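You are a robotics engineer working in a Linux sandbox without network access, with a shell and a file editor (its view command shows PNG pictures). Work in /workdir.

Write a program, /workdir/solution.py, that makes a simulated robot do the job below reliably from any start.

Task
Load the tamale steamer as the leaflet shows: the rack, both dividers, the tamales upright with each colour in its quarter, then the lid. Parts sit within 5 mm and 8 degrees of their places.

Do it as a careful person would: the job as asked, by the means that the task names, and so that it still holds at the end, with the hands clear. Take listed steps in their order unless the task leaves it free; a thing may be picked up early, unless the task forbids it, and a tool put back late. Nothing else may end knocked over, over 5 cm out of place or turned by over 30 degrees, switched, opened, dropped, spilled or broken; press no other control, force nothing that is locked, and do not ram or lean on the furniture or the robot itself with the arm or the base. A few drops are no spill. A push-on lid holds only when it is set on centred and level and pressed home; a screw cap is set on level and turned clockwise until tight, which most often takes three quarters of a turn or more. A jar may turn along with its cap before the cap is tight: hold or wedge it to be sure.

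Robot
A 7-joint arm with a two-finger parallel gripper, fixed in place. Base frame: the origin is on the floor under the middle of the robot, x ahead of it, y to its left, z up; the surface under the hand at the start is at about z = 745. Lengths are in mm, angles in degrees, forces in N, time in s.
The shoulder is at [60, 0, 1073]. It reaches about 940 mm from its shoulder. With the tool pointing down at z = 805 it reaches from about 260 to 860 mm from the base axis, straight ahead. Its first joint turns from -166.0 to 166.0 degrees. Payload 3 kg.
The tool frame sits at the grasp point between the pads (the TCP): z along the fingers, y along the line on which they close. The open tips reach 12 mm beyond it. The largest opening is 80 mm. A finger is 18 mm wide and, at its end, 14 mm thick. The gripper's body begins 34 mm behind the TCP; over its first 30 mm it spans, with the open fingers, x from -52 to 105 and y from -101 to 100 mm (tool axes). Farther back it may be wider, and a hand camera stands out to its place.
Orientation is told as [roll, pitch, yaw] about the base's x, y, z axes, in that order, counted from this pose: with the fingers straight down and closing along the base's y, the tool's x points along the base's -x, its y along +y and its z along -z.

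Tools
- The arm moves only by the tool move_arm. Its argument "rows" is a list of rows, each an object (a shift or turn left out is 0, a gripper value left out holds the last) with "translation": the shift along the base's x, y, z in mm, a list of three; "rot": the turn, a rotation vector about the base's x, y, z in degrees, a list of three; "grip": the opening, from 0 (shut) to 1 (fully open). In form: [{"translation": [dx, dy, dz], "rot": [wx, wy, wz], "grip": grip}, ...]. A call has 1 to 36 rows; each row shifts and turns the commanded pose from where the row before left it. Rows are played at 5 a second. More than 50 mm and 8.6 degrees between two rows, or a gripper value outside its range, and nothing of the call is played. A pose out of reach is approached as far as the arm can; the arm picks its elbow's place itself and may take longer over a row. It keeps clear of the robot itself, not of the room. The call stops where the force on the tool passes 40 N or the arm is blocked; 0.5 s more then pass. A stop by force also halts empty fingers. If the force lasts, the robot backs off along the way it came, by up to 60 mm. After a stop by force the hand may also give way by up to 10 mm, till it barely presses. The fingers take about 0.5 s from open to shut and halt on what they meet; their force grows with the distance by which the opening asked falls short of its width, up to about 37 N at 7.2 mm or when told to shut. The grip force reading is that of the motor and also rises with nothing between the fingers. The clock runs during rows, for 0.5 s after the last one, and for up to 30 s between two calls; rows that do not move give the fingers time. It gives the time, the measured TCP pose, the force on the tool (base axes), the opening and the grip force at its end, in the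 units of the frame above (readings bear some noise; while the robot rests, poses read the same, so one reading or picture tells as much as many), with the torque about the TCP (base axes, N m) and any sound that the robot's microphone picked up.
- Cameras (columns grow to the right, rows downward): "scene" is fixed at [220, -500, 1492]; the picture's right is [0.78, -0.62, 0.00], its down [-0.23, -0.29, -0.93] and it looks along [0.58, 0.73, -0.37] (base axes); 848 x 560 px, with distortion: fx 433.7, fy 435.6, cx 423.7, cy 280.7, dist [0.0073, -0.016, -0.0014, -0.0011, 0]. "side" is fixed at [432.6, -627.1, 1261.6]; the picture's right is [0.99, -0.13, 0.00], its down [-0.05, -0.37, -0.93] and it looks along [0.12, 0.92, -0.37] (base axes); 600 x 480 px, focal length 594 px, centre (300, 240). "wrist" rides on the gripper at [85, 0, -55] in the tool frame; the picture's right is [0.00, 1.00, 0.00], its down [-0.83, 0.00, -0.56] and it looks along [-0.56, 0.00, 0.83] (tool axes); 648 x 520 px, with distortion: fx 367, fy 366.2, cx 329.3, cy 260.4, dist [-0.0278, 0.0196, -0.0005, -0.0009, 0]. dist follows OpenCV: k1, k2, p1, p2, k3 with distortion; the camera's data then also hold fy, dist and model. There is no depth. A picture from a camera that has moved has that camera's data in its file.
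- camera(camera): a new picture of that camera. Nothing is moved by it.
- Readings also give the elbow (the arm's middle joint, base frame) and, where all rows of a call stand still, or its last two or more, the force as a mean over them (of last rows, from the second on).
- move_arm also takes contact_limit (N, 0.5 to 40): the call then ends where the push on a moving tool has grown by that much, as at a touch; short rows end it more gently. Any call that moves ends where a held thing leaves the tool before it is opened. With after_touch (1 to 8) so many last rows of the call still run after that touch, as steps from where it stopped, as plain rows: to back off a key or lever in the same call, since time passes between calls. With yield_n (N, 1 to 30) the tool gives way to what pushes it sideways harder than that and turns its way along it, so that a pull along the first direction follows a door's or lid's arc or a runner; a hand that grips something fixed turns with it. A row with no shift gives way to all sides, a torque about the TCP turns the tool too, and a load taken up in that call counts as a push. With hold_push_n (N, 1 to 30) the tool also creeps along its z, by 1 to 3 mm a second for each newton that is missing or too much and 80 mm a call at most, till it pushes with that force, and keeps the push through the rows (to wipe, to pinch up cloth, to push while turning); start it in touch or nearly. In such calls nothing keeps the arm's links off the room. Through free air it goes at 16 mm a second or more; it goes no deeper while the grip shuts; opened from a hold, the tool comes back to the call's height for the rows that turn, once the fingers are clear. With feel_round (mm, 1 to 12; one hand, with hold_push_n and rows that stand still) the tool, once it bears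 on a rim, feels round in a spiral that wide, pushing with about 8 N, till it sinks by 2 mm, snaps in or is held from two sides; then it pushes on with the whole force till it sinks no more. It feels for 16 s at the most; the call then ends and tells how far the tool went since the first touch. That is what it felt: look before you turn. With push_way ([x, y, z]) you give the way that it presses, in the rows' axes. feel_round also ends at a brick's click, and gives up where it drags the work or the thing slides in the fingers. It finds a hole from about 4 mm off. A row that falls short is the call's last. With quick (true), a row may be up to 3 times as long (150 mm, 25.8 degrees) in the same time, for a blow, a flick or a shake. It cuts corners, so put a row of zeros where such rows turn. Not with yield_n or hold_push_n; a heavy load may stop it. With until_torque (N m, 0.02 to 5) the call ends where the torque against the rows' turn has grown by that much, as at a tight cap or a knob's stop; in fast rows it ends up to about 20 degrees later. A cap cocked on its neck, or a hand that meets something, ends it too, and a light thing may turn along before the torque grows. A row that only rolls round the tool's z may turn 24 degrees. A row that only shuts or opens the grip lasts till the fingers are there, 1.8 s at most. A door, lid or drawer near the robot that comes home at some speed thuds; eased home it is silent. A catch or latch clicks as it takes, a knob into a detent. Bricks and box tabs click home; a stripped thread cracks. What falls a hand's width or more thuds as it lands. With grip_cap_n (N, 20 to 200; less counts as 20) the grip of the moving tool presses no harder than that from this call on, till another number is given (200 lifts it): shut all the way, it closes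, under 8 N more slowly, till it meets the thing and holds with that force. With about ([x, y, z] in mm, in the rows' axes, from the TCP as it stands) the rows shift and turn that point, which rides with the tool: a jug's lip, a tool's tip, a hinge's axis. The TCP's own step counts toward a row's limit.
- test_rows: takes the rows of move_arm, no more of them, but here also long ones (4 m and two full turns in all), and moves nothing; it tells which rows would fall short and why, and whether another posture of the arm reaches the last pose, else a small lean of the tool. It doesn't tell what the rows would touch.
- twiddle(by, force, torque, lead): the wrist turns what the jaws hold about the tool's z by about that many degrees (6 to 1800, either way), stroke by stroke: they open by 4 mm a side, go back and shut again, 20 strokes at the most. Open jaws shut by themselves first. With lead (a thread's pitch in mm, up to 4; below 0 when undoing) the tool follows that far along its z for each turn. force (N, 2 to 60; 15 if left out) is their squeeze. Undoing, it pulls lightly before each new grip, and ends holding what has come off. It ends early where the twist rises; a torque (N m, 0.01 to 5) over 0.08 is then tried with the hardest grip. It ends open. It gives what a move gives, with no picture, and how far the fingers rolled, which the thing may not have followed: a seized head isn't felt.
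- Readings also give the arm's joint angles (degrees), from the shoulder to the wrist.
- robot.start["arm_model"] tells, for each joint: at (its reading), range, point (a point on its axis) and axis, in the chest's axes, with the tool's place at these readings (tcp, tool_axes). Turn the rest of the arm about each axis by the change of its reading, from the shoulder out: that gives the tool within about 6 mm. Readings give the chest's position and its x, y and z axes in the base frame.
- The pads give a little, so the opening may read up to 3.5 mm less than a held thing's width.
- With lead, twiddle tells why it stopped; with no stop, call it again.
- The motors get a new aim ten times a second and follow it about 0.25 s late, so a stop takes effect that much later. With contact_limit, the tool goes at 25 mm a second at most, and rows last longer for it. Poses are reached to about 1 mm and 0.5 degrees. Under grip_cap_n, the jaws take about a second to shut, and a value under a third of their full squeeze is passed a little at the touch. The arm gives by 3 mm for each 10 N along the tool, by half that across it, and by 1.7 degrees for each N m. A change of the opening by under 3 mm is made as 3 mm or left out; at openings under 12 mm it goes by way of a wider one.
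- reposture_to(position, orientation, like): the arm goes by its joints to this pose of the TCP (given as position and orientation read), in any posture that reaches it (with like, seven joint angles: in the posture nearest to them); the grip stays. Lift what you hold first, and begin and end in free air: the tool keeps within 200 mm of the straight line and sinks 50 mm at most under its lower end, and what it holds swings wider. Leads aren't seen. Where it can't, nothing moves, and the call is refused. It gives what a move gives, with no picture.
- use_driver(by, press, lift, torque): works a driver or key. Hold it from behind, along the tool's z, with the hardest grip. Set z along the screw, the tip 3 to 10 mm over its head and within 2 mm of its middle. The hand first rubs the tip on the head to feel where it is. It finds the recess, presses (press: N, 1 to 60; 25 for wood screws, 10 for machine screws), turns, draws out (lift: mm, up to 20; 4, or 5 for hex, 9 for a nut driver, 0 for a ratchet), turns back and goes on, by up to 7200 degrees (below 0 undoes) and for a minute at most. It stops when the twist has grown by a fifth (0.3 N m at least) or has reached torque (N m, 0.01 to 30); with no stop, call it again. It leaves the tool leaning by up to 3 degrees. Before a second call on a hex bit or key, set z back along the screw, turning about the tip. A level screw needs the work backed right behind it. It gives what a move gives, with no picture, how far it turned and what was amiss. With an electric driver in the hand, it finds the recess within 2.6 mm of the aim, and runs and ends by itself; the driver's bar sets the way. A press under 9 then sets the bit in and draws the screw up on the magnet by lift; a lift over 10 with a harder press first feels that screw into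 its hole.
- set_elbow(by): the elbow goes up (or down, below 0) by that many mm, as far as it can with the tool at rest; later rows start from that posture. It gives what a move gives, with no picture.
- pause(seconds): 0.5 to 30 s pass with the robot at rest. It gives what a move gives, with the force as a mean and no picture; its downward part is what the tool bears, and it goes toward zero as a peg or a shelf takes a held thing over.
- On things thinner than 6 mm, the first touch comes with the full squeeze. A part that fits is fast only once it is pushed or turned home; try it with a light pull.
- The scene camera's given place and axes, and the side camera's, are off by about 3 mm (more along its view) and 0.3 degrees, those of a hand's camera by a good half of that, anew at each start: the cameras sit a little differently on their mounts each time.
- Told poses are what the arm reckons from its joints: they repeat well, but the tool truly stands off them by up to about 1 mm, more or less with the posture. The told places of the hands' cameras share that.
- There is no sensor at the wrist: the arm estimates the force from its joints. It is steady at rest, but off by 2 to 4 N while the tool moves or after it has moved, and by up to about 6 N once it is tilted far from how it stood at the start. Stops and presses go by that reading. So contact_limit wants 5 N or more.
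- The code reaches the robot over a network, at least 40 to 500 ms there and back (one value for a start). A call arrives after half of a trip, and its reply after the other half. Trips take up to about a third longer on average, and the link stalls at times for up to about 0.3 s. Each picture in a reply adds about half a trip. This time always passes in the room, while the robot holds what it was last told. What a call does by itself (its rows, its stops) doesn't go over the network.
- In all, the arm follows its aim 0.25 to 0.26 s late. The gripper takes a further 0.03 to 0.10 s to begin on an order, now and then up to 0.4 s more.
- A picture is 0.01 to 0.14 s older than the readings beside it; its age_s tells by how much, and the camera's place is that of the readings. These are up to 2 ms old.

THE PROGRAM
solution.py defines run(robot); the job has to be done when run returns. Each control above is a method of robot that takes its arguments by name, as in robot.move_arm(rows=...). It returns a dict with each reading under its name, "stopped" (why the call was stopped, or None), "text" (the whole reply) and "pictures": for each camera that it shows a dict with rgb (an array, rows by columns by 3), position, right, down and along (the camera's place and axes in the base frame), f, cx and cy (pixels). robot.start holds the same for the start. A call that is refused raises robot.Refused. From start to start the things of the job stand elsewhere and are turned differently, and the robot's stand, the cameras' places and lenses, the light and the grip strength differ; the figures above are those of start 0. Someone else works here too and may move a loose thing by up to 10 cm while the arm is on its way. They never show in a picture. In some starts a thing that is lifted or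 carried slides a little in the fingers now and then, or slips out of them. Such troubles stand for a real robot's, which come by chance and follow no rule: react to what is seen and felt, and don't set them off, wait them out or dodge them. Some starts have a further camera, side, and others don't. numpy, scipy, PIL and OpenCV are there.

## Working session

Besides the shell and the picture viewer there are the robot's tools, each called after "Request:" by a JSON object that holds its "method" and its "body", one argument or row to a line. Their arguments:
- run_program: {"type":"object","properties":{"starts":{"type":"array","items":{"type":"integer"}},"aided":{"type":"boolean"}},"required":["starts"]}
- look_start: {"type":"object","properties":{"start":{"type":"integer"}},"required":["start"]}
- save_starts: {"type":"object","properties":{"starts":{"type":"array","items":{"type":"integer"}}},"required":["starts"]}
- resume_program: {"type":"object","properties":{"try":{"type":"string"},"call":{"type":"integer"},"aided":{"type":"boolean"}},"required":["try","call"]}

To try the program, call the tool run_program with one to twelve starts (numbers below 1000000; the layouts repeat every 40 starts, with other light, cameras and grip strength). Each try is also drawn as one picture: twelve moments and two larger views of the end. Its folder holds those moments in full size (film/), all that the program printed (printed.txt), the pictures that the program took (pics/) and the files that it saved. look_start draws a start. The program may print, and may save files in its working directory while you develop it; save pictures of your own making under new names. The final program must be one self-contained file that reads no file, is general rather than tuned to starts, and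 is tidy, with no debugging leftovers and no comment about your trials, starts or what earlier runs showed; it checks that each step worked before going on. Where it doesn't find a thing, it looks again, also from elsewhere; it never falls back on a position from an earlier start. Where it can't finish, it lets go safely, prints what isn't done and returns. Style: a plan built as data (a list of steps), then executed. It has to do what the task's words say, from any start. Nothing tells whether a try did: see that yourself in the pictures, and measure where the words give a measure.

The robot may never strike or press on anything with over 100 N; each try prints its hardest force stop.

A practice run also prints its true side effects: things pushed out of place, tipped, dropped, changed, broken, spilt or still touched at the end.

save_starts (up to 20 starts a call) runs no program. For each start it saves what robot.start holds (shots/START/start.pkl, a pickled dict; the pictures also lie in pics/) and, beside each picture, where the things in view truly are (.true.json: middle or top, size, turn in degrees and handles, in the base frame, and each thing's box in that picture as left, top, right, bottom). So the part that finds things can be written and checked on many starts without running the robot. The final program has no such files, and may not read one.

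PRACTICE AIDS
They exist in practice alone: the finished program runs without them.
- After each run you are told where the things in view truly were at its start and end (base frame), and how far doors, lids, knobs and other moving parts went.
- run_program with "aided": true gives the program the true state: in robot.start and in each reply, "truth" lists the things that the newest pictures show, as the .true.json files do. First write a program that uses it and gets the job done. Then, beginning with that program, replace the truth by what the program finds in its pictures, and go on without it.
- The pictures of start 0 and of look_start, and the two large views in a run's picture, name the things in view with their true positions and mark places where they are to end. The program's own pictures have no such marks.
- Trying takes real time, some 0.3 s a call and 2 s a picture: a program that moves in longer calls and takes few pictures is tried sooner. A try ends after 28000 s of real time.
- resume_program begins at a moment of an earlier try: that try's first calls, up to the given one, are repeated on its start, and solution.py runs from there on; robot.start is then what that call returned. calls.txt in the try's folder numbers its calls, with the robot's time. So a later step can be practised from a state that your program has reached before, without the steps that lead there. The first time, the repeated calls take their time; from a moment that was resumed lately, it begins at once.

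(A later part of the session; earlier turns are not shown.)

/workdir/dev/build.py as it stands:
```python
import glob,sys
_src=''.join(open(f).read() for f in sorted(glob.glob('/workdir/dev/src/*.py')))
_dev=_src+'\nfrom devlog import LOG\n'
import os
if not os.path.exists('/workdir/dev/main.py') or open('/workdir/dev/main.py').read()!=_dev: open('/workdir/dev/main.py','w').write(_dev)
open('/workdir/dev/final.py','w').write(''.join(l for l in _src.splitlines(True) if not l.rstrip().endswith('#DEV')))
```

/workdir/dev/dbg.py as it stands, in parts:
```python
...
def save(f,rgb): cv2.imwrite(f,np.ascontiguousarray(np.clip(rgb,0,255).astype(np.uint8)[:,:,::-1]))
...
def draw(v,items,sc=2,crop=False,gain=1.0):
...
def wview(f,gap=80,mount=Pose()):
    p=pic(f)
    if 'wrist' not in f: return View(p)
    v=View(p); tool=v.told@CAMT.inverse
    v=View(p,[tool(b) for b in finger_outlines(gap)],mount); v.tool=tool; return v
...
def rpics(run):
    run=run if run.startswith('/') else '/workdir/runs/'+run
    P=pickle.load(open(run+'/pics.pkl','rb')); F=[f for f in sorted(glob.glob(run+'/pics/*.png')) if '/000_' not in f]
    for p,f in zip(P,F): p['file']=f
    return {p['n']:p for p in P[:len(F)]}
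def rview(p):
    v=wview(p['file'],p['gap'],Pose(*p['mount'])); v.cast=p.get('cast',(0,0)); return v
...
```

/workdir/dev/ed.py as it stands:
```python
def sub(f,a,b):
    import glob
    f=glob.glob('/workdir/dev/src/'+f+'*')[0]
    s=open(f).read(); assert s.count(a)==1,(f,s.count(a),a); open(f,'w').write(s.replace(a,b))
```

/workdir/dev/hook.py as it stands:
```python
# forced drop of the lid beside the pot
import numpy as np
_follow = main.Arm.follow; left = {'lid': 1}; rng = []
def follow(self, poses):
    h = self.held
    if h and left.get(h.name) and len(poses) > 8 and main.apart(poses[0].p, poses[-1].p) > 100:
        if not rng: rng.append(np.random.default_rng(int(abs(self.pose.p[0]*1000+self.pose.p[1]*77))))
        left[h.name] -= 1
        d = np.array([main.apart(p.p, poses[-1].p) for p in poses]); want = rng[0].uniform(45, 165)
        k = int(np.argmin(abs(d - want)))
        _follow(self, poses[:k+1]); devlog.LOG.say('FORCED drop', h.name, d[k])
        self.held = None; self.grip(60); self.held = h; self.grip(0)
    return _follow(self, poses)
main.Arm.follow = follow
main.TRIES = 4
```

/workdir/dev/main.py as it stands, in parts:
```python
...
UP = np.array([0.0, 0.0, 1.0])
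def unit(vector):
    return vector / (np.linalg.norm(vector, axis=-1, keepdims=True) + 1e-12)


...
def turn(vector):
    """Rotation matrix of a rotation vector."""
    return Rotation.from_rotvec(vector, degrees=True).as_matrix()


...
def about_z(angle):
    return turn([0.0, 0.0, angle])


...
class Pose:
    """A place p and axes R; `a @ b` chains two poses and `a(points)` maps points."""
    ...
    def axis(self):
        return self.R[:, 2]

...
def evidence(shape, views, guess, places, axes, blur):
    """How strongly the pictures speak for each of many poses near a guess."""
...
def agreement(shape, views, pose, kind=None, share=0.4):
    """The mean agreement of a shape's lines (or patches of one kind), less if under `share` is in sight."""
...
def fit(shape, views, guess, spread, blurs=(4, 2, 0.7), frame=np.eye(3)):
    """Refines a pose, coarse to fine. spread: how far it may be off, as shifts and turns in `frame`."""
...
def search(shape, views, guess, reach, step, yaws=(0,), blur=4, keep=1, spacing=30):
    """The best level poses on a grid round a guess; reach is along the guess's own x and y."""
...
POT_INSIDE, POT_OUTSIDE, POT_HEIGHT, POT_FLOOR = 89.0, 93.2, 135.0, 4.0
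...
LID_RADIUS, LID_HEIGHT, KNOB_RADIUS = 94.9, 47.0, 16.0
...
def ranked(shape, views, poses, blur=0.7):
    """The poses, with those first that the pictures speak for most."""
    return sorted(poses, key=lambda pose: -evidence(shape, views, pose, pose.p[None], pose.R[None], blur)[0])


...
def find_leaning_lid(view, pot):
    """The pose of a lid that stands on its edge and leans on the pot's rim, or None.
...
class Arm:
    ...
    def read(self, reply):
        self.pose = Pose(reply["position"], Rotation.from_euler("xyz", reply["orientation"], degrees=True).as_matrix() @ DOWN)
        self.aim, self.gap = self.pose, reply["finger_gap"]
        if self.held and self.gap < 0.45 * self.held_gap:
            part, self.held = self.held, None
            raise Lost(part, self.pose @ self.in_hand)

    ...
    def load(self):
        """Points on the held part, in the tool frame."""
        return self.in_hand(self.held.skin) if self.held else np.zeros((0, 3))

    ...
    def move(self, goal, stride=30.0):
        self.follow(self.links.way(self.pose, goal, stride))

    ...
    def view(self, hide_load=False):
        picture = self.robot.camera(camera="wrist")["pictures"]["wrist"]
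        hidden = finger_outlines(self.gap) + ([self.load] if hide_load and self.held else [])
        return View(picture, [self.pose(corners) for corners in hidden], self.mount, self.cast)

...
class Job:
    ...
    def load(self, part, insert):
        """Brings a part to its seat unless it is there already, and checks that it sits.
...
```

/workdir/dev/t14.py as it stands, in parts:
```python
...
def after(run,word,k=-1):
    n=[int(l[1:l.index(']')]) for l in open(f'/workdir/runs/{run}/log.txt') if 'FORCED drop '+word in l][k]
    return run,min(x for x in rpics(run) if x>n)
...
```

```bash
cd /workdir; grep -v 'world' runs/033_start17/log.txt | sed -n '/put the lid on/,$p' | cut -c1-190 | head -60; grep -h '  mv' runs/033_start17/log.txt | sed 's/.* q \[/[/' | cut -c1-34 | awk 'NR%8==0' | tr '\n' ' '
```

```text
[293] == put the lid on
[294] grip lid load [0. 0. 0.] 1.76 [ 0.  0. 43.] D667 bend53 roll0 tw25
[295]   mv [806.3  72.8 876.4] err [ 0.4  0.1 -0.1] 0.32 F [2.9 0.6 1.5] gap 79.90 q [ 154  -64 -128   69  -49   70   -4] D665 bend59 roll0 tw24   
[296] hover lid [803.7  73.9 777.5] yaw 0.0 tilt 0.0 | true [-0.3  0.9  0.5] dyaw -45.0 tilt 0 moved [-0.6  1.2 -0.5]
[297]   mv [806.3  72.7 876. ] err [ 0.  -0.1 -0.4] 0.10 F [3.3 0.8 1.1] gap 52.10 q [ 154  -64 -128   69  -49   70   -4] D665 bend59 roll0 tw24 {'grip': np.float64(52.0)}  
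[298]   mv [803.5  73.1 876.3] err [-0.2 -0.8  0.3] 0.20 F [ 2.1 -2.2  0. ] gap 52.10 q [ 150  -66 -122   71  -55   71  -47] D659 bend57 roll0 tw70   
[299]   mv [803.5  74.1 831.7] err [-0.2  0.2 -0.3] 0.20 F [2.9 0.  0.2] gap 52.10 q [ 152  -69 -125   70  -56   68  -46] D660 bend54 roll0 tw70   
[300]   mv [803.3  74.4 797.2] err [-0.4  0.5  0.2] 0.20 F [ 3.4  0.5 -0.9] gap 52.10 q [ 153  -72 -126   69  -58   65  -46] D663 bend51 roll0 tw69 {'contact_limit': 7.0}  
[301]   mv [803.3  74.  797. ] err [ 0.  -0.4 -0.2] 0.00 F [ 1.2 -0.2  3.1] gap 31.00 q [ 153  -72 -126   70  -58   65  -46] D663 bend51 roll0 tw70 {'grip': 0}  
[302]   mv [803.   74.2 826.6] err [-0.3  0.2 -0.4] 0.00 F [ 2.3  1.  -4. ] gap 31.00 q [ 152  -70 -125   70  -57   67  -46] D660 bend53 roll0 tw69   
[304]   mv [599.8 177.  953.8] err [-0.1 -0.7 -0.2] 0.25 F [ 2.7 -0.3 -2.6] gap 31.00 q [ 128  -43 -102  118  -49   62  -35] D489 bend47 roll0 tw67   
[304] FORCED drop lid 115.40
[305]   mv [600.  177.2 953.8] err [0.2 0.2 0. ] 0.14 F [2.7 0.  1.3] gap 60.10 q [ 128  -43 -102  118  -49   62  -35] D489 bend47 roll0 tw67 {'grip': 60}  
[306]   mv [600.  177.2 953.7] err [ 0.   0.  -0.1] 0.00 F [2.8 0.  1.3] gap 0.00 q [ 128  -43 -102  118  -49   62  -35] D489 bend47 roll0 tw67 {'grip': 0}  
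[306] SETBACK the lid slipped out of the fingers
[307]   mv [599.8 177.6 993.9] err [-0.2  0.4  0.2] 0.00 F [ 2.5 -0.3  0.4] gap 0.00 q [125 -41 -97 117 -45  66 -36] D497 bend52 roll0 tw67   
[309]   mv [ 625.   186.  1032.8] err [0.1 0.8 0.7] 0.17 F [ 0.6 -0.8  0. ] gap 0.00 q [ 159  -47 -120   75  -30  109   20] D653 bend77 roll0 tw0   
[310]   mv [ 625.   186.  1032.8] err [0. 0. 0.] 0.10 F [ 0.5 -0.7  0. ] gap 79.50 q [ 159  -47 -120   75  -30  109   20] D653 bend77 roll0 tw0 {'grip': 80.0}  
[313]   mv [ 712.    62.6 1061.4] err [-0.1 -0.7 -0.6] 0.33 F [2.8 0.  1.7] gap 79.50 q [ 155  -46 -118   73  -59  107  -39] D654 bend76 roll14 tw54   
[316]   mv [ 512.7  260.3 1062.7] err [-0.3  0.1  0.7] 0.22 F [2.1 0.8 1.3] gap 79.50 q [ 155  -33 -104  100  -40  104  -12] D568 bend76 roll14 tw30   
[318]   test would fall short: row 2, 3 (row 2: joint 1 at its end (1 is at the shoulder); short by 57.0 mm and 0.0 degrees; another posture of the arm reaches the last pose)
[319]   test would fall short: row 3, 4 (row 3: joint 1 at its end (1 is at the shoulder); short by 50.0 mm and 8.0 degrees; another posture of the arm reaches the last pose)
[320]   test would fall short: row 4 (row 4: joint 1 at its end (1 is at the shoulder); short by 45.0 mm and 7.0 degrees; another posture of the arm reaches the last pose)
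[322]   mv [ 284.7  422.5 1062.4] err [ 1.8 -1.2  0.4] 1.09 F [ 1.6 -0.4  1.3] gap 79.50 q [140 -50 -63 143 -78  70 -88] D354 bend30 roll23 tw115   
[323]   mv [ 282.8  423.3 1062.2] err [-0.1 -0.4  0.2] 0.33 F [ 2.7  0.8 -0.7] gap 79.50 q [140 -50 -63 144 -79  70 -88] D352 bend29 roll23 tw115   
[326]   mv [ 685.5  239.4 1062. ] err [ 0.3  0.  -0. ] 0.36 F [2.2 0.9 0.6] gap 79.50 q [ 160  -45 -109   87  -70   95  -60] D612 bend65 roll18 tw75   
[328]   test would fall short: row 2, 3, 4 (row 2: joint 1 at its end (1 is at the shoulder); short by 38.0 mm and 5.0 degrees; another posture of the arm reaches the last pose)
[329]   test would fall short: row 2, 3 (row 2: joint 1 at its end (1 is at the shoulder); short by 86.0 mm and 0.0 degrees; another posture of the arm reaches the last pose)
[330]   test would fall short: row 3, 4, 5, 6, 7 (row 3: joint 1 at its end (1 is at the shoulder); short by 22.0 mm and 8.0 degrees; another posture of the arm reaches the last pose)
[332]   mv [ 459.7  417.1 1062.6] err [-0.  -0.5  0.6] 0.44 F [3.5 0.5 0. ] gap 79.50 q [ 140  -52  -79  129  -84   63 -106] D426 bend22 roll17 tw139   
[335]   mv [ 307.3  266.3 1063.2] err [-0.6  0.3  1.2] 0.34 F [-0.2 -1.   1.6] gap 79.50 q [122 -29 -62 130 -26  98   4] D441 bend80 roll10 tw16   
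[336]   mv [ 307.3  266.4 1063.2] err [-0.6  0.4  1.2] 0.44 F [1.3 0.5 0.4] gap 79.50 q [122 -29 -62 130 -26  98   4] D442 bend79 roll11 tw16   
[339]   mv [ 521.4   54.5 1062.6] err [ 0.1 -0.6  0.6] 0.17 F [1.7 0.3 0.1] gap 79.50 q [110 -37 -80 120 -51 101 -24] D482 bend67 roll21 tw46   
[342]   mv [ 734.1 -113.8 1062.3] err [-0.3 -0.5  0.3] 0.17 F [1.4 0.1 1.2] gap 79.50 q [ 138  -51 -112   74  -70  105  -51] D652 bend73 roll15 tw66   
[345]   mv [ 878.1   50.3 1062.2] err [-0.4  0.3  0.2] 0.38 F [ 2.7 -1.3  0. ] gap 79.50 q [ 145  -64 -104   70  -86   68 -123] D658 bend40 roll10 tw143   
[347]   test would fall short: row 3, 4 (row 3: joint 1 at its end (1 is at the shoulder); short by 68.0 mm and 7.0 degrees; another posture of the arm reaches the last pose)
[349]   mv [ 629.5  376.3 1062.2] err [-0.2  0.1  0.2] 0.20 F [ 1.7  0.6 -1.8] gap 79.50 q [ 144  -58  -90  109  -85   59 -126] D516 bend22 roll7 tw164   
[351]   test would fall short: row 4 (row 4: joint 1 at its end (1 is at the shoulder); short by 73.0 mm and 8.0 degrees; another posture of the arm reaches the last pose)
[352]   test would fall short: row 3, 4 (row 3: joint 1 at its end (1 is at the shoulder); short by 89.0 mm and 0.0 degrees; another posture of the arm reaches the last pose)
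[353]   test would fall short: row 2, 3, 4 (row 2: joint 1 at its end (1 is at the shoulder); short by 24.0 mm and 2.0 degrees; another posture of the arm reaches the last pose)
[354]   test would fall short: row 5, 6, 7, 8, 9 (row 5: joint 1 at its end (1 is at the shoulder); short by 55.0 mm and 18.0 degrees; another posture of the arm reaches the last pose)
[355]   test would fall short: row 8, 9, 10, 11, 12, 13, 14 (row 8: joint 1 at its end (1 is at the shoulder); short by 23.0 mm and 14.0 degrees; another posture of the arm reaches the last 
[356]   test would fall short: row 4, 5, 6, 7 (row 4: joint 1 at its end (1 is at the shoulder); short by 29.0 mm and 7.0 degrees; another posture of the arm reaches the last pose)
[356] SETBACK there is no free viewpoint
[357]   mv [ 629.2  376.2 1102.3] err [-0.3 -0.1  0.1] 0.00 F [ 2.3 -0.8 -1. ] gap 79.50 q [ 143  -56  -87  107  -81   62 -128] D527 bend27 roll6 tw165   
[358]   test would fall short: row 11, 12 (row 11: joint 1 at its end (1 is at the shoulder); short by 4.0 mm and 2.0 degrees; another posture of the arm reaches the last pose)
[360]   mv [ 284.   425.8 1091.8] err [ 0.4 -0.4 -0.2] 0.32 F [ 2.3 -0.4 -0.1] gap 79.50 q [138 -46 -58 140 -73  72 -87] D372 bend36 roll23 tw112   
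[363]   mv [ 492.2  270.3 1092.1] err [-33.9  25.5   0.1] 26.38 F [ 3.   1.4 -0.9] gap 79.50 q [139 -31 -95 104 -20  95   6] D562 bend86 roll3 tw15   
[364]   mv [ 525.9  244.9 1091.7] err [-0.2  0.1 -0.3] 0.24 F [ 1.4  1.3 -0.6] gap 79.50 q [ 152  -34 -110   91  -19  106   26] D607 bend77 roll3 tw-6   
[367]   mv [ 713.8   61.1 1092.1] err [0.3 0.  0.1] 0.20 F [ 1.2 -0.9  2.5] gap 79.50 q [ 158  -47 -119   66  -58  113  -38] D673 bend75 roll13 tw52   
[370]   mv [ 673.8  207.8 1092. ] err [ 0.  -1.5 -0. ] 1.10 F [ 2.6 -1.1 -0.4] gap 79.50 q [ 121  -58  -84  115  -79   58 -136] D490 bend23 roll1 tw182   
[371]   mv [ 673.1  208.9 1092. ] err [-0.7 -0.4 -0. ] 0.36 F [ 2.  -0.5 -0.1] gap 79.50 q [ 121  -58  -84  115  -80   57 -137] D488 bend23 roll1 tw183   
[374]   mv [ 460.1  420.  1091.7] err [-0.3 -0.2 -0.3] 0.12 F [ 4.7 -1.1 -0.3] gap 79.50 q [ 138  -44  -76  126  -76   62 -105] D442 bend28 roll17 tw133   
[377]   mv [ 340.4  273.6 1091.9] err [19.4 22.9 -0.1] 26.30 F [1.7 1.  0.9] gap 79.50 q [109 -33 -60 129 -14  88  16] D453 bend82 roll8 tw6   
[378]   mv [ 321.5  250.1 1091.6] err [ 0.5 -0.6 -0.4] 0.18 F [ 2.1 -0.9 -0.7] gap 79.50 q [103 -28 -57 129  -7  94  36] D455 bend78 roll11 tw-17   
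[381]   mv [ 535.    39.8 1091.6] err [ 0.6  0.  -0.4] 0.18 F [ 0.4 -0.3  0.2] gap 79.50 q [117 -28 -97 104 -25 106   7] D560 bend79 roll6 tw12   
[384]   mv [ 735.2 -116.  1091.5] err [-0.5 -0.4 -0.5] 0.30 F [ 2.8 -1.6  2.6] gap 79.50 q [ 142  -49 -116   66  -67  108  -50] D670 bend76 roll14 tw64   
[387]   mv [ 880.9   50.9 1091.5] err [ 0.1 -0.4 -0.5] 0.20 F [ 1.4 -0.5  0.9] gap 79.50 q [ 149  -61 -107   65  -83   71 -122] D672 bend47 roll9 tw139   
[390]   mv [ 630.2  379.7 1090.9] err [-0.1  1.  -1.1] 0.30 F [ 1.3 -1.  -0.1] gap 79.50 q [ 145  -52  -91  107  -80   60 -122] D529 bend27 roll10 tw155   
[392]   test would fall short: row 3, 4 (row 3: joint 1 at its end (1 is at the shoulder); short by 95.0 mm and 0.0 degrees; another posture of the arm reaches the last pose)
[ 67  17 -41 104  10  92 -20] D561 [ 87   0  -8 159 -13  18  63] D297 [ 93  11 -30 131   8  40 -77] D443 [  77   -5  -49  135   -5   49 -10 [ 76  29 -58  96  18  99 -15] D589 [ 80 -11 -52 138 -11  48 -10] D407 [ 72  26 -52  97  15  98 -13] D589 [100  17 -36 138  20  29  17] D406 [ 67  25 -47  96  13  98 -12] D590 [ 78   8 -52 122   8  54 -17] D487 [ 81 -31 -27 172 -22  38  46] D218 [ 88  27 -56 127  34  42 -78] D455 [ 92  58 -53  81  49  65   1] D634 [ 140  -18 -106  134  -26   44  -8 [108  13 -57 149  25  26  30] D348 [ 154  -37 -112   96  -24  102   2 [ 95 -31 -63 142 -33  59   9] D382 [ 88 -19 -87 143 -28  42  -6] D377 [ 121  -19 -103  145  -31   36  -3 [112 -46 -96 130 -56  60 -55] D431 [118 -49 -98 136 -64  55 -66] D395 [ 154  -36 -112   96  -24  101   2 [ 152  -69 -125   70  -56   68  -4 [ 159  -47 -120   75  -30  109   2 [122 -29 -62 130 -26  98   4] D441 [139 -31 -95 104 -20  95   6] D562 [117 -28 -97 104 -25 106   7] D560 [ 146  -39 -110   83  -62  102  -5 [ 152  -43  -94  100  -74   69 -10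 
```

```bash
cd /workdir; cat > dev/t17.py <<'EOF'
import glob,re,numpy as np,os
for f in sorted(glob.glob('/workdir/runs/02[2-69]_start*/log.txt')+glob.glob('/workdir/runs/03[23]_start*/log.txt')):
    Q=[];T=[]
    for l in open(f):
        m=re.search(r' q \[([^\]]*)\]',l)
        if m and '  mv' in l: Q.append([int(x) for x in m.group(1).split()])
        if 'test would' in l: T+=re.findall(r'joint \d at its end',l)[:1] or ['other']
    Q=np.array(Q)
    if len(Q)==0: continue
    if abs(Q[:,0]).max()>125 or abs(Q[:,2]).max()>110 or T:
        print(f.split('/')[-2],'q1',Q[:,0].min(),Q[:,0].max(),'q2',Q[:,1].min(),Q[:,1].max(),'q3',Q[:,2].min(),Q[:,2].max(),'end',Q[-1],{t:T.count(t) for t in set(T)})
print(len(glob.glob('/workdir/runs/02[2-69]_start*/log.txt')+glob.glob('/workdir/runs/03[23]_start*/log.txt')))
EOF
python3 dev/t17.py; python3 - <<'EOF'
import pickle
s=pickle.load(open('/workdir/shots/17/start.pkl','rb'))
import numpy as np
for k,v in s['arm_model'].items(): print(k,np.round(np.array(v,float),1).tolist() if not isinstance(v,str) else v)
print([k for k in s])
EOF
```

```text
022_start25 q1 -7 146 q2 -47 55 q3 -130 -4 end [ 40  37 -65  90  24 105 -20] {}
022_start30 q1 -8 96 q2 -23 60 q3 -112 -7 end [ 39  44 -72  86  29 109 -24] {}
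023_start49 q1 -49 110 q2 -70 52 q3 -138 -28 end [  30  -42  -88  126  -71   40 -134] {}
026_start70 q1 -8 95 q2 -22 63 q3 -111 -6 end [ 38  42 -69  87  28 108 -22] {}
026_start71 q1 32 154 q2 -85 44 q3 -127 15 end [ 153  -37 -108   98  -10   91   54] {'joint 1 at its end': 20}
026_start79 q1 -23 92 q2 -18 74 q3 -112 -3 end [ 24  41 -64  83  26 108 -20] {}
032_start3 q1 -144 68 q2 -53 75 q3 -4 150 end [ 37  34  58  81 -15 109  27] {}
032_start9 q1 -161 -59 q2 -15 68 q3 22 105 end [-153   24   90  129  -52   26 -144] {}
033_start17 q1 35 160 q2 -72 62 q3 -128 8 end [ 152  -42  -92   97  -72   72 -109] {'joint 1 at its end': 30}
033_start9 q1 -137 -50 q2 -14 61 q3 3 74 end [-103    0   39  133    0   16 -180] {}
82
at [69.2, -12.1, 0.4, 129.3, 0.1, 62.8, 69.5]
range [[-164.0, 164.0], [-99.0, 99.0], [-164.0, 164.0], [6.0, 174.0], [-164.0, 164.0], [-33.0, 179.0], [-209.0, 119.0]]
point [[60.0, 0.0, 0.0], [60.0, 0.0, 0.0], [36.5, -61.7, 309.0], [64.7, 13.9, 326.3], [197.7, 369.0, 223.8], [197.7, 369.0, 223.8], [228.6, 451.4, 116.9]]
axis [[0.0, 0.0, 1.0], [-0.9, 0.4, 0.0], [-0.1, -0.2, 1.0], [-0.9, 0.4, -0.0], [0.3, 0.8, -0.5], [-0.9, 0.4, -0.0], [0.0, 0.0, -1.0]]
slides [0.0, 0.0, 0.0, 0.0, 0.0, 0.0, 0.0]
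tcp [228.6, 451.4, 16.9]
tool_axes [[-1.0, -0.0, -0.0], [-0.0, 1.0, 0.0], [0.0, 0.0, -1.0]]
['stopped', 'text', 'time_s', 'position', 'orientation', 'force', 'torque', 'finger_gap', 'gripper_force', 'joint angles', 'elbow', 'chest position', 'chest axes', 'pictures', 'arm_model']
```

```bash
cd /workdir; grep '  mv\|==' runs/033_start17/log.txt | sed 's/ err.* q \[/ q [/' | cut -c1-110 | awk '{print}' | head -150 | awk 'NR<14 || NR%3==0'; echo; grep -n '  mv\|==\|test' runs/026_start71/log.txt | sed 's/ err.* q \[/ q [/' | cut -c1-130 | grep -B12 -m1 'test would' 
```

```text
[0] == find the board
[2]   mv [ 512.8  244.7 1121.5] q [ 49  13 -20  92  -4 105 -16] D606 bend73 roll7 tw14   
[3] == find the parts
[5]   mv [ 703.6   62.  1121.8] q [ 35  22 -26  87 -22  80 -75] D626 bend71 roll17 tw71   
[8]   mv [ 518.8  251.8 1121.4] q [ 49  15 -19  90  -4 106 -17] D614 bend73 roll6 tw14   
[11]   mv [ 320.6  449.1 1122.3] q [ 67  14 -11  91   8 106  10] D612 bend73 roll6 tw-12   
[12] == measure the hand camera
[14]   mv [ 135.   417.3 1012.7] q [ 77   2   3 123   0  86   0] D484 bend87 roll0 tw-0   
[17]   mv [ 84.4 363.1 927. ] q [ 79 -17   8 161   4  36  54] D284 bend36 roll0 tw-56   
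[20]   mv [175.9 416.4 927.6] q [  93   -6  -19  150   -3   36 -133] D350 bend36 roll0 tw135   
[21] == measure the pot
[23]   mv [ 499.4  257.9 1029.5] q [ 67  17 -41 104  10  92 -20] D561 bend89 roll1 tw12   
[24]   mv [ 526.3  244.5 1036.4] q [ 64  23 -43  97  12  97 -10] D590 bend84 roll0 tw0   
[27]   mv [121.1 385.6 899.4] q [ 90  -9  -9 160 -12  26  63] D293 bend26 roll6 tw-60   
[31]   mv [125.9 389.1 858.8] q [ 88   0  -9 159 -13  18  64] D296 bend18 roll8 tw-62   
[34]   mv [126.1 388.3 854.4] q [ 87   0  -8 159 -13  18  63] D297 bend18 roll8 tw-62   
[40]   mv [497.7 229.6 858.3] q [ 74  18 -43 138  24  31 -34] D407 bend29 roll0 tw17 {'contact_limit': 7.0}  
[44]   mv [ 526.2  245.4 1037.5] q [ 70  26 -51  97  14  98 -12] D589 bend84 roll0 tw0   
[48]   mv [298.7 470.4 919. ] q [ 93  11 -30 131   8  40 -77] D443 bend40 roll0 tw71   
[52]   mv [312.1 520.3 869.5] q [ 89  24 -25 121  17  38 -83] D490 bend37 roll0 tw71   
[55]   mv [312.6 520.1 864.8] q [ 88  25 -24 121  16  38 -82] D491 bend36 roll0 tw71   
[60]   mv [496.8 230.5 965.3] q [  77   -1  -49  136   -1   44 -106] D418 bend44 roll0 tw107 {'contact_limit':
[63]   mv [496.6 230.9 862.9] q [  72   16  -42  138   21   31 -122] D406 bend29 roll0 tw107 {'contact_limit':
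[67]   mv [ 525.4  246.4 1037.2] q [ 76  29 -58  96  18  99 -16] D589 bend84 roll0 tw0   
[71]   mv [334.  504.9 919.1] q [ 93  19 -32 121  15  44 -83] D489 bend43 roll0 tw73   
[75]   mv [362.5 541.5 869.7] q [ 88  31 -29 111  21  42 -88] D531 bend40 roll0 tw74   
[78]   mv [362.6 541.6 865.3] q [ 88  32 -28 111  22  43 -88] D533 bend40 roll0 tw75   
[83]   mv [483.8 216.5 965. ] q [ 81  -6 -54 140  -7  44 -13] D400 bend44 roll0 tw18 {'contact_limit': 7.0}  
[86]   mv [484.5 217.7 862.6] q [ 77  15 -47 141  22  30 -33] D389 bend28 roll0 tw17 {'contact_limit': 7.0} ST
[90]   mv [ 525.7  245.7 1037.1] q [ 72  26 -52  97  15  98 -13] D589 bend84 roll0 tw0   
[94]   mv [ 526.   244.3 1037. ] q [ 72  27 -52  97  15  98 -13] D588 bend84 roll0 tw-0   
[99]   mv [298.9 433.8 929.1] q [100   5 -39 137   5  39  28] D413 bend39 roll0 tw-31 {'grip': np.float64(52.0
[102]   mv [296.9 433.6 852.6] q [100  17 -36 138  20  29  17] D406 bend28 roll0 tw-32 {'contact_limit': 7.0} 
[106]   mv [ 552.4  207.9 1010.5] q [ 86   4 -64 126   5  52  34] D469 bend52 roll0 tw-37   
[111]   mv [552.2 207.8 887.7] q [ 74  22 -51 130  28  39  18] D445 bend35 roll0 tw-37 {'grip': 35.0}  
[115]   mv [ 526.3  245.3 1037.3] q [ 67  25 -47  96  13  98 -12] D590 bend84 roll0 tw0 {'grip': 80.0}  
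[120]   mv [632.3 165.9 927.9] q [ 64  28 -51 115  28  50  -3] D513 bend46 roll0 tw-16 {'grip': np.float64(52.
[123]   mv [632.8 166.9 852.7] q [ 59  36 -44 115  37  44  -8] D509 bend37 roll0 tw-16 {'contact_limit': 7.0} 
[127]   mv [ 552.8  252.  1009.9] q [ 78   8 -52 122   8  54 -17] D487 bend53 roll0 tw12   
[132]   mv [553.5 252.1 887.3] q [ 70  23 -44 125  25  41 -30] D469 bend38 roll0 tw13 {'grip': 35.0}  
[136]   mv [ 526.1  245.2 1037.4] q [ 70  26 -50  97  14  98 -12] D589 bend84 roll0 tw0 {'grip': 80.0}  
[141]   mv [206.  261.7 918.8] q [ 81 -31 -27 172 -22  38  46] D218 bend36 roll0 tw-31 {'grip': np.float64(52.
[144]   mv [206.7 262.5 844. ] q [ 85 -10 -30 173 -19  16  44] D214 bend16 roll0 tw-31 {'contact_limit': 7.0} 
[148]   mv [ 518.3  286.5 1009.3] q [105  10 -74 124  12  53 -64] D475 bend53 roll0 tw56   
[153]   mv [520.4 284.8 887.2] q [ 88  27 -56 127  34  42 -78] D455 bend36 roll0 tw55 {'grip': 35.0}  
[157]   mv [ 525.9  245.  1037.3] q [ 82  37 -69  96  25 102 -21] D588 bend84 roll0 tw0 {'grip': 80.0}  
[162]   mv [476.3 590.3 919.1] q [ 93  56 -56  80  47  69   2] D638 bend58 roll0 tw-25 {'grip': np.float64(52.
[165]   mv [476.5 590.1 843.7] q [ 91  62 -52  80  51  63   1] D634 bend50 roll0 tw-25 {'contact_limit': 7.0} 
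[169]   mv [ 474.8  285.5 1009.9] q [110 -12 -74 132 -14  53 -90] D440 bend51 roll0 tw100   
[174]   mv [477.6 284.8 886.8] q [ 150  -24 -117  134  -34   40  -83] D420 bend34 roll0 tw106 {'grip': 35.0}  
[178]   mv [ 525.9  244.9 1037.1] q [ 155  -34 -114   96  -22  100   19] D588 bend84 roll0 tw0 {'grip': 80.0} 
[183]   mv [354.8 321.7 928.5] q [112 -12 -66 148 -17  39  60] D356 bend37 roll0 tw-48 {'grip': np.float64(52.
[186]   mv [354.5 321.5 852.1] q [108  13 -57 149  25  26  29] D348 bend24 roll0 tw-47 {'contact_limit': 7.0} 
[190]   mv [ 441.5  251.8 1010.3] q [100 -26 -65 139 -29  56  58] D396 bend50 roll0 tw-36   
[195]   mv [440.1 251.2 885.6] q [ 136  -15 -106  145  -27   33   56] D366 bend29 roll0 tw-36 {'grip': 35.0}  
[199]   mv [ 526.1  244.7 1037.2] q [ 154  -37 -112   96  -24  102   21] D590 bend84 roll0 tw0 {'grip': 80.0} 
[204]   mv [646.3  37.  927.6] q [ 122  -38 -113  116  -43   56    2] D504 bend45 roll0 tw27 {'grip': np.float
[207]   mv [646.1  35.5 853.5] q [ 128  -44 -122  116  -50   50    6] D500 bend36 roll0 tw27 {'contact_limit':
[211]   mv [ 442.9  210.  1010.6] q [ 95 -31 -63 142 -33  59   9] D382 bend52 roll1 tw16   

281:[261]   mv [660.6   3.1 927.9] q [ 113  -66  -96  110  -69   76 -111] D516 bend45 roll0 tw150 {'grip': 80.0}  
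283:[263]   mv [660.6   3.1 927.9] q [ 113  -66  -96  110  -69   76 -111] D516 bend45 roll0 tw150 {'grip': np.float64(52.0)}  
284:[264]   mv [660.7   2.1 927.9] q [ 113  -66  -96  110  -69   76 -110] D516 bend45 roll0 tw149   
285:[265]   mv [661.5   3.  887.8] q [ 114  -68 -100  110  -72   73 -110] D514 bend41 roll0 tw150   
286:[266]   mv [661.6   3.2 852.7] q [ 116  -69 -104  110  -74   71 -109] D514 bend37 roll0 tw150 {'contact_limit': 7.0}  
287:[267]   mv [661.4   3.  853. ] q [ 116  -69 -104  110  -74   71 -109] D514 bend37 roll0 tw150 {'grip': 0}  
288:[268]   mv [661.4   3.  883.1] q [ 115  -67 -101  110  -72   73 -110] D514 bend40 roll0 tw149   
290:[270]   mv [ 483.5  282.9 1010.8] q [127 -51 -81 127 -55  73 -64] D442 bend50 roll0 tw101   
294:[273]   mv [ 482.6  282.2 1010.3] q [126 -51 -81 128 -54  72 -60] D441 bend50 roll1 tw98   
295:[274]   mv [483.  282.  888.2] q [135 -54 -99 131 -67  61 -55] D418 bend32 roll1 tw97 {'contact_limit': 7.0}  
296:[275]   mv [483.  282.  887.8] q [135 -54 -99 131 -67  61 -55] D418 bend32 roll1 tw97 {'grip': 35.0}  
297:[276]   mv [482.2 282.1 933.1] q [131 -52 -92 131 -62  65 -57] D422 bend39 roll1 tw97   
298:[277]   test would fall short: row 7 (row 7: joint 1 at its end (1 is at the shoulder); short by 8.0 mm and 6.0 degrees; anoth
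```

```bash
cd /workdir/dev; cat > t16.py <<'EOF'
from dbg import *
run='/workdir/runs/033_start17'
calls=[int(l.split()[0]) for l in open(f'{run}/calls.txt') if 'camera' in l]
F=[f for f in sorted(glob.glob(f'{run}/pics/*.png'),key=lambda f:int(os.path.basename(f).split('_')[0])) if '/000_' not in f]
f=F[calls.index(311)]; print(f)
v=wview(f); pot=Pose((498.5,231,754))
edges = [Pose((POT_OUTSIDE + POT_HEIGHT / np.tan(np.radians(tilt)), 0, 0), turn([0, tilt, 0])) for tilt in range(46, 80, 3)]
guesses = [pot @ Pose(R=about_z(way)) @ edge @ Pose((-LID_RADIUS, 0, 0)) for way in range(0, 360, 3) for edge in edges]
guesses=[g for g in guesses if agreement(lid_shape,[v],g,'dark')>0.25 and g.axis@unit(v.camera.p-g.p)>0.18]
print(len(guesses))
G=ranked(lid_shape,[v],guesses,4)[:6]
F=[fit(lid_shape,[v],g,(4,4,3,3,3,3)) for g in G]
for g,p in zip(G,F): print(g((0,0,23.5)),round(g.tilt),p((0,0,23.5)),round(p.tilt),round(float(agreement(lid_shape,[v],p)),2),round(float(agreement(lid_shape,[v],p,'dark')),2),evidence(lid_shape,[v],p,p.p[None],p.R[None],0.7),p.axis@unit(v.camera.p-p.p))
save('m1.png',draw(v,[(lid_shape,ranked(lid_shape,[v],F)[0])] if F else [],1.4))
EOF
python3 t16.py
```

```text
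/workdir/runs/033_start17/pics/352_wrist.png
19
[608.23 167.65 851.77] 76 [614.9  170.83 844.8 ] 66 0.63 0.24 [60.48] 0.3788693465856872
[611.39 173.48 851.77] 76 [614.86 170.82 844.93] 66 0.63 0.24 [60.33] 0.3781775530193972
[614.25 179.47 851.77] 76 [614.88 170.83 844.86] 66 0.63 0.23 [60.27] 0.37809221490112604
[621.93 354.43 838.59] 46 [617.48 357.97 837.25] 54 0.29 0.94 [12.15] 0.2215128526568906
[604.76 161.99 851.77] 76 [614.89 170.88 844.94] 66 0.6 0.23 [55.68] 0.37786826733891765
[606.24 168.8  851.64] 79 [614.89 170.84 844.84] 66 0.63 0.24 [60.44] 0.37809165835093345
```

View /workdir/dev/m1.png

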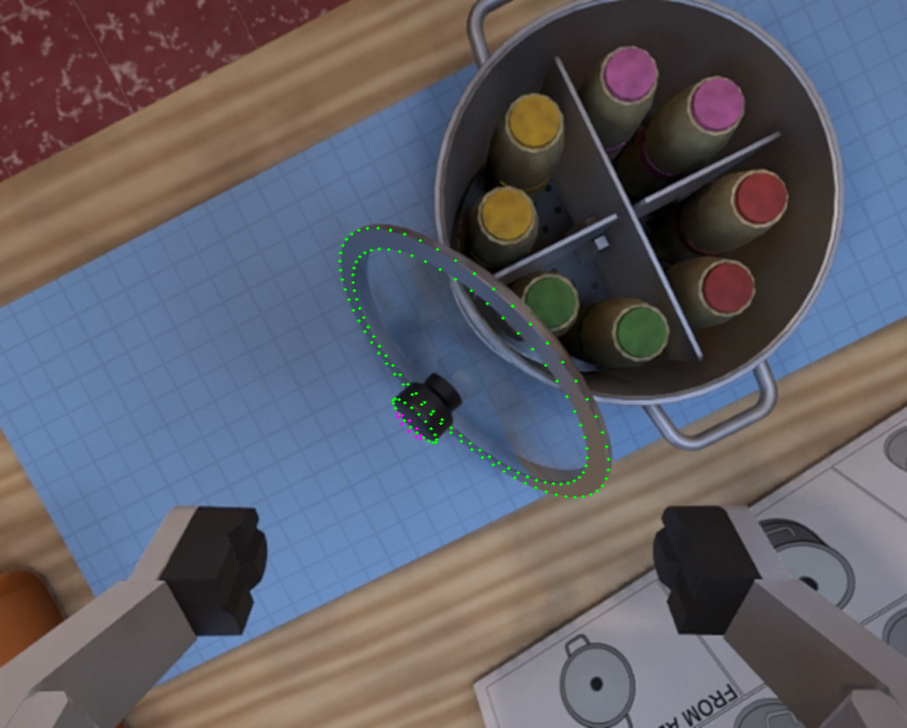

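```bash
cd /workdir/dev; cat > /tmp/e.py <<'EOF'
import sys; sys.path.insert(0,'/workdir/dev')
from ed import sub
sub('35','''        return pose.axis @ unit(view.camera.p - pose.p) > 0.18 and agreement(lid_shape, [view], pose, "dark") > 0.25
''','''        knob = agreement(lid_shape, [view], pose @ Pose(-8 * UP), "dark")
        return knob > 0.5 and pose.axis @ unit(view.camera.p - pose.p) > 0.18
''')
sub('35','''Pose((POT_OUTSIDE + POT_HEIGHT / np.tan''','''Pose((POT_INSIDE + POT_HEIGHT / np.tan''')
sub('50','''        self.aim, self.gap = self.pose, reply["finger_gap"]
''','''        self.aim, self.gap, self.joints = self.pose, reply["finger_gap"], reply["joint angles"]
''')
sub('50','''    def reaches(self, poses):''','''    def raise_elbow(self):
        """Undoes the elbow's drift to the side, which would in the end bring the first joint to its stop."""
        if 20 < abs(self.joints[2]) < 90:
            with contextlib.suppress(self.robot.Refused):
                reply = self.robot.set_elbow(by=200)
                LOG.move(self, reply, self.pose, {"elbow": reply["elbow"], "t": reply["time_s"], "text": reply["text"][:100]})  #DEV
                self.read(reply)

    def reaches(self, poses):''')
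sub('60','''            try:
                action(self, *arguments)
''','''            try:
                self.arm.raise_elbow()
                action(self, *arguments)
''')
EOF
python3 /tmp/e.py; python3 build.py
cat > t16.py <<'EOF'
from dbg import *
import time
for f,pot in (('/workdir/runs/032_start0/pics/589_wrist.png',Pose((579.0,298.5,754))),('/workdir/runs/032_start3/pics/518_wrist.png',Pose((498.6,301.5,754))),('/workdir/runs/033_start17/pics/352_wrist.png',Pose((498.5,231,754)))):
    v=wview(f)
    t=time.time(); p=find_leaning_lid(v,pot); print(time.time()-t)
    if p: print(p((0,0,23.5)),round(p.tilt),round(float(agreement(lid_shape,[v],p)),2),round(float(agreement(lid_shape,[v],p@Pose(-8*UP),'dark')),2))
for s in (0,3,9,13,37):
    run=f'/workdir/runs/033_start{s}'; P=rpics(run)
    n=[int(l[1:l.index(']')]) for l in open(f'{run}/log.txt') if 'relocated lid' in l][-1]
    pot=[Pose(*f['pose']) for p in P.values() for f in p.get('fits',[]) if f['name']=='pot' and f['pose'] and p['n']<n][-1]
    v=rview(P[n]); p=find_leaning_lid(v,pot)
    print(s, p and (p((0,0,23.5)),round(p.tilt),round(float(agreement(lid_shape,[v],p)),2),round(float(agreement(lid_shape,[v],p@Pose(-8*UP),'dark')),2)))
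n=0
for run in sorted(glob.glob('/workdir/runs/026_start*')):
    P=rpics(run); L=[p for p in P.values() if any(f['name']=='pot' and f['pose'] for f in p.get('fits',[])) and not p['held']]
    for p in L[-3:-1]+L[:1]:
        pot=Pose(*[f for f in p['fits'] if f['name']=='pot'][0]['pose']); v=rview(p); q=find_leaning_lid(v,pot); n+=1
        if q: print('FALSE',run,p['n'],q.p,q.tilt,agreement(lid_shape,[v],q))
print(n)
EOF
python3 t16.py; mv hook.py hook_lid.py.txt
```

```text
1.3778581619262695
[664.99 184.74 838.88] 57 0.68 1.0
1.3795125484466553
[598.9  211.29 841.55] 63 0.68 1.0
1.4332096576690674
[614.93 170.81 844.67] 66 0.63 1.0
0 (array([671.82, 202.02, 842.49]), 63, 0.73, 1.0)
3 (array([596.89, 205.38, 842.05]), 61, 0.7, 1.0)
9 (array([ 239.88, -665.53,  840.69]), 59, 0.71, 0.98)
13 (array([514.03, 266.41, 836.57]), 55, 0.63, 0.99)
37 (array([ 614.37, -292.92,  840.11]), 55, 0.9, 1.0)
36
```

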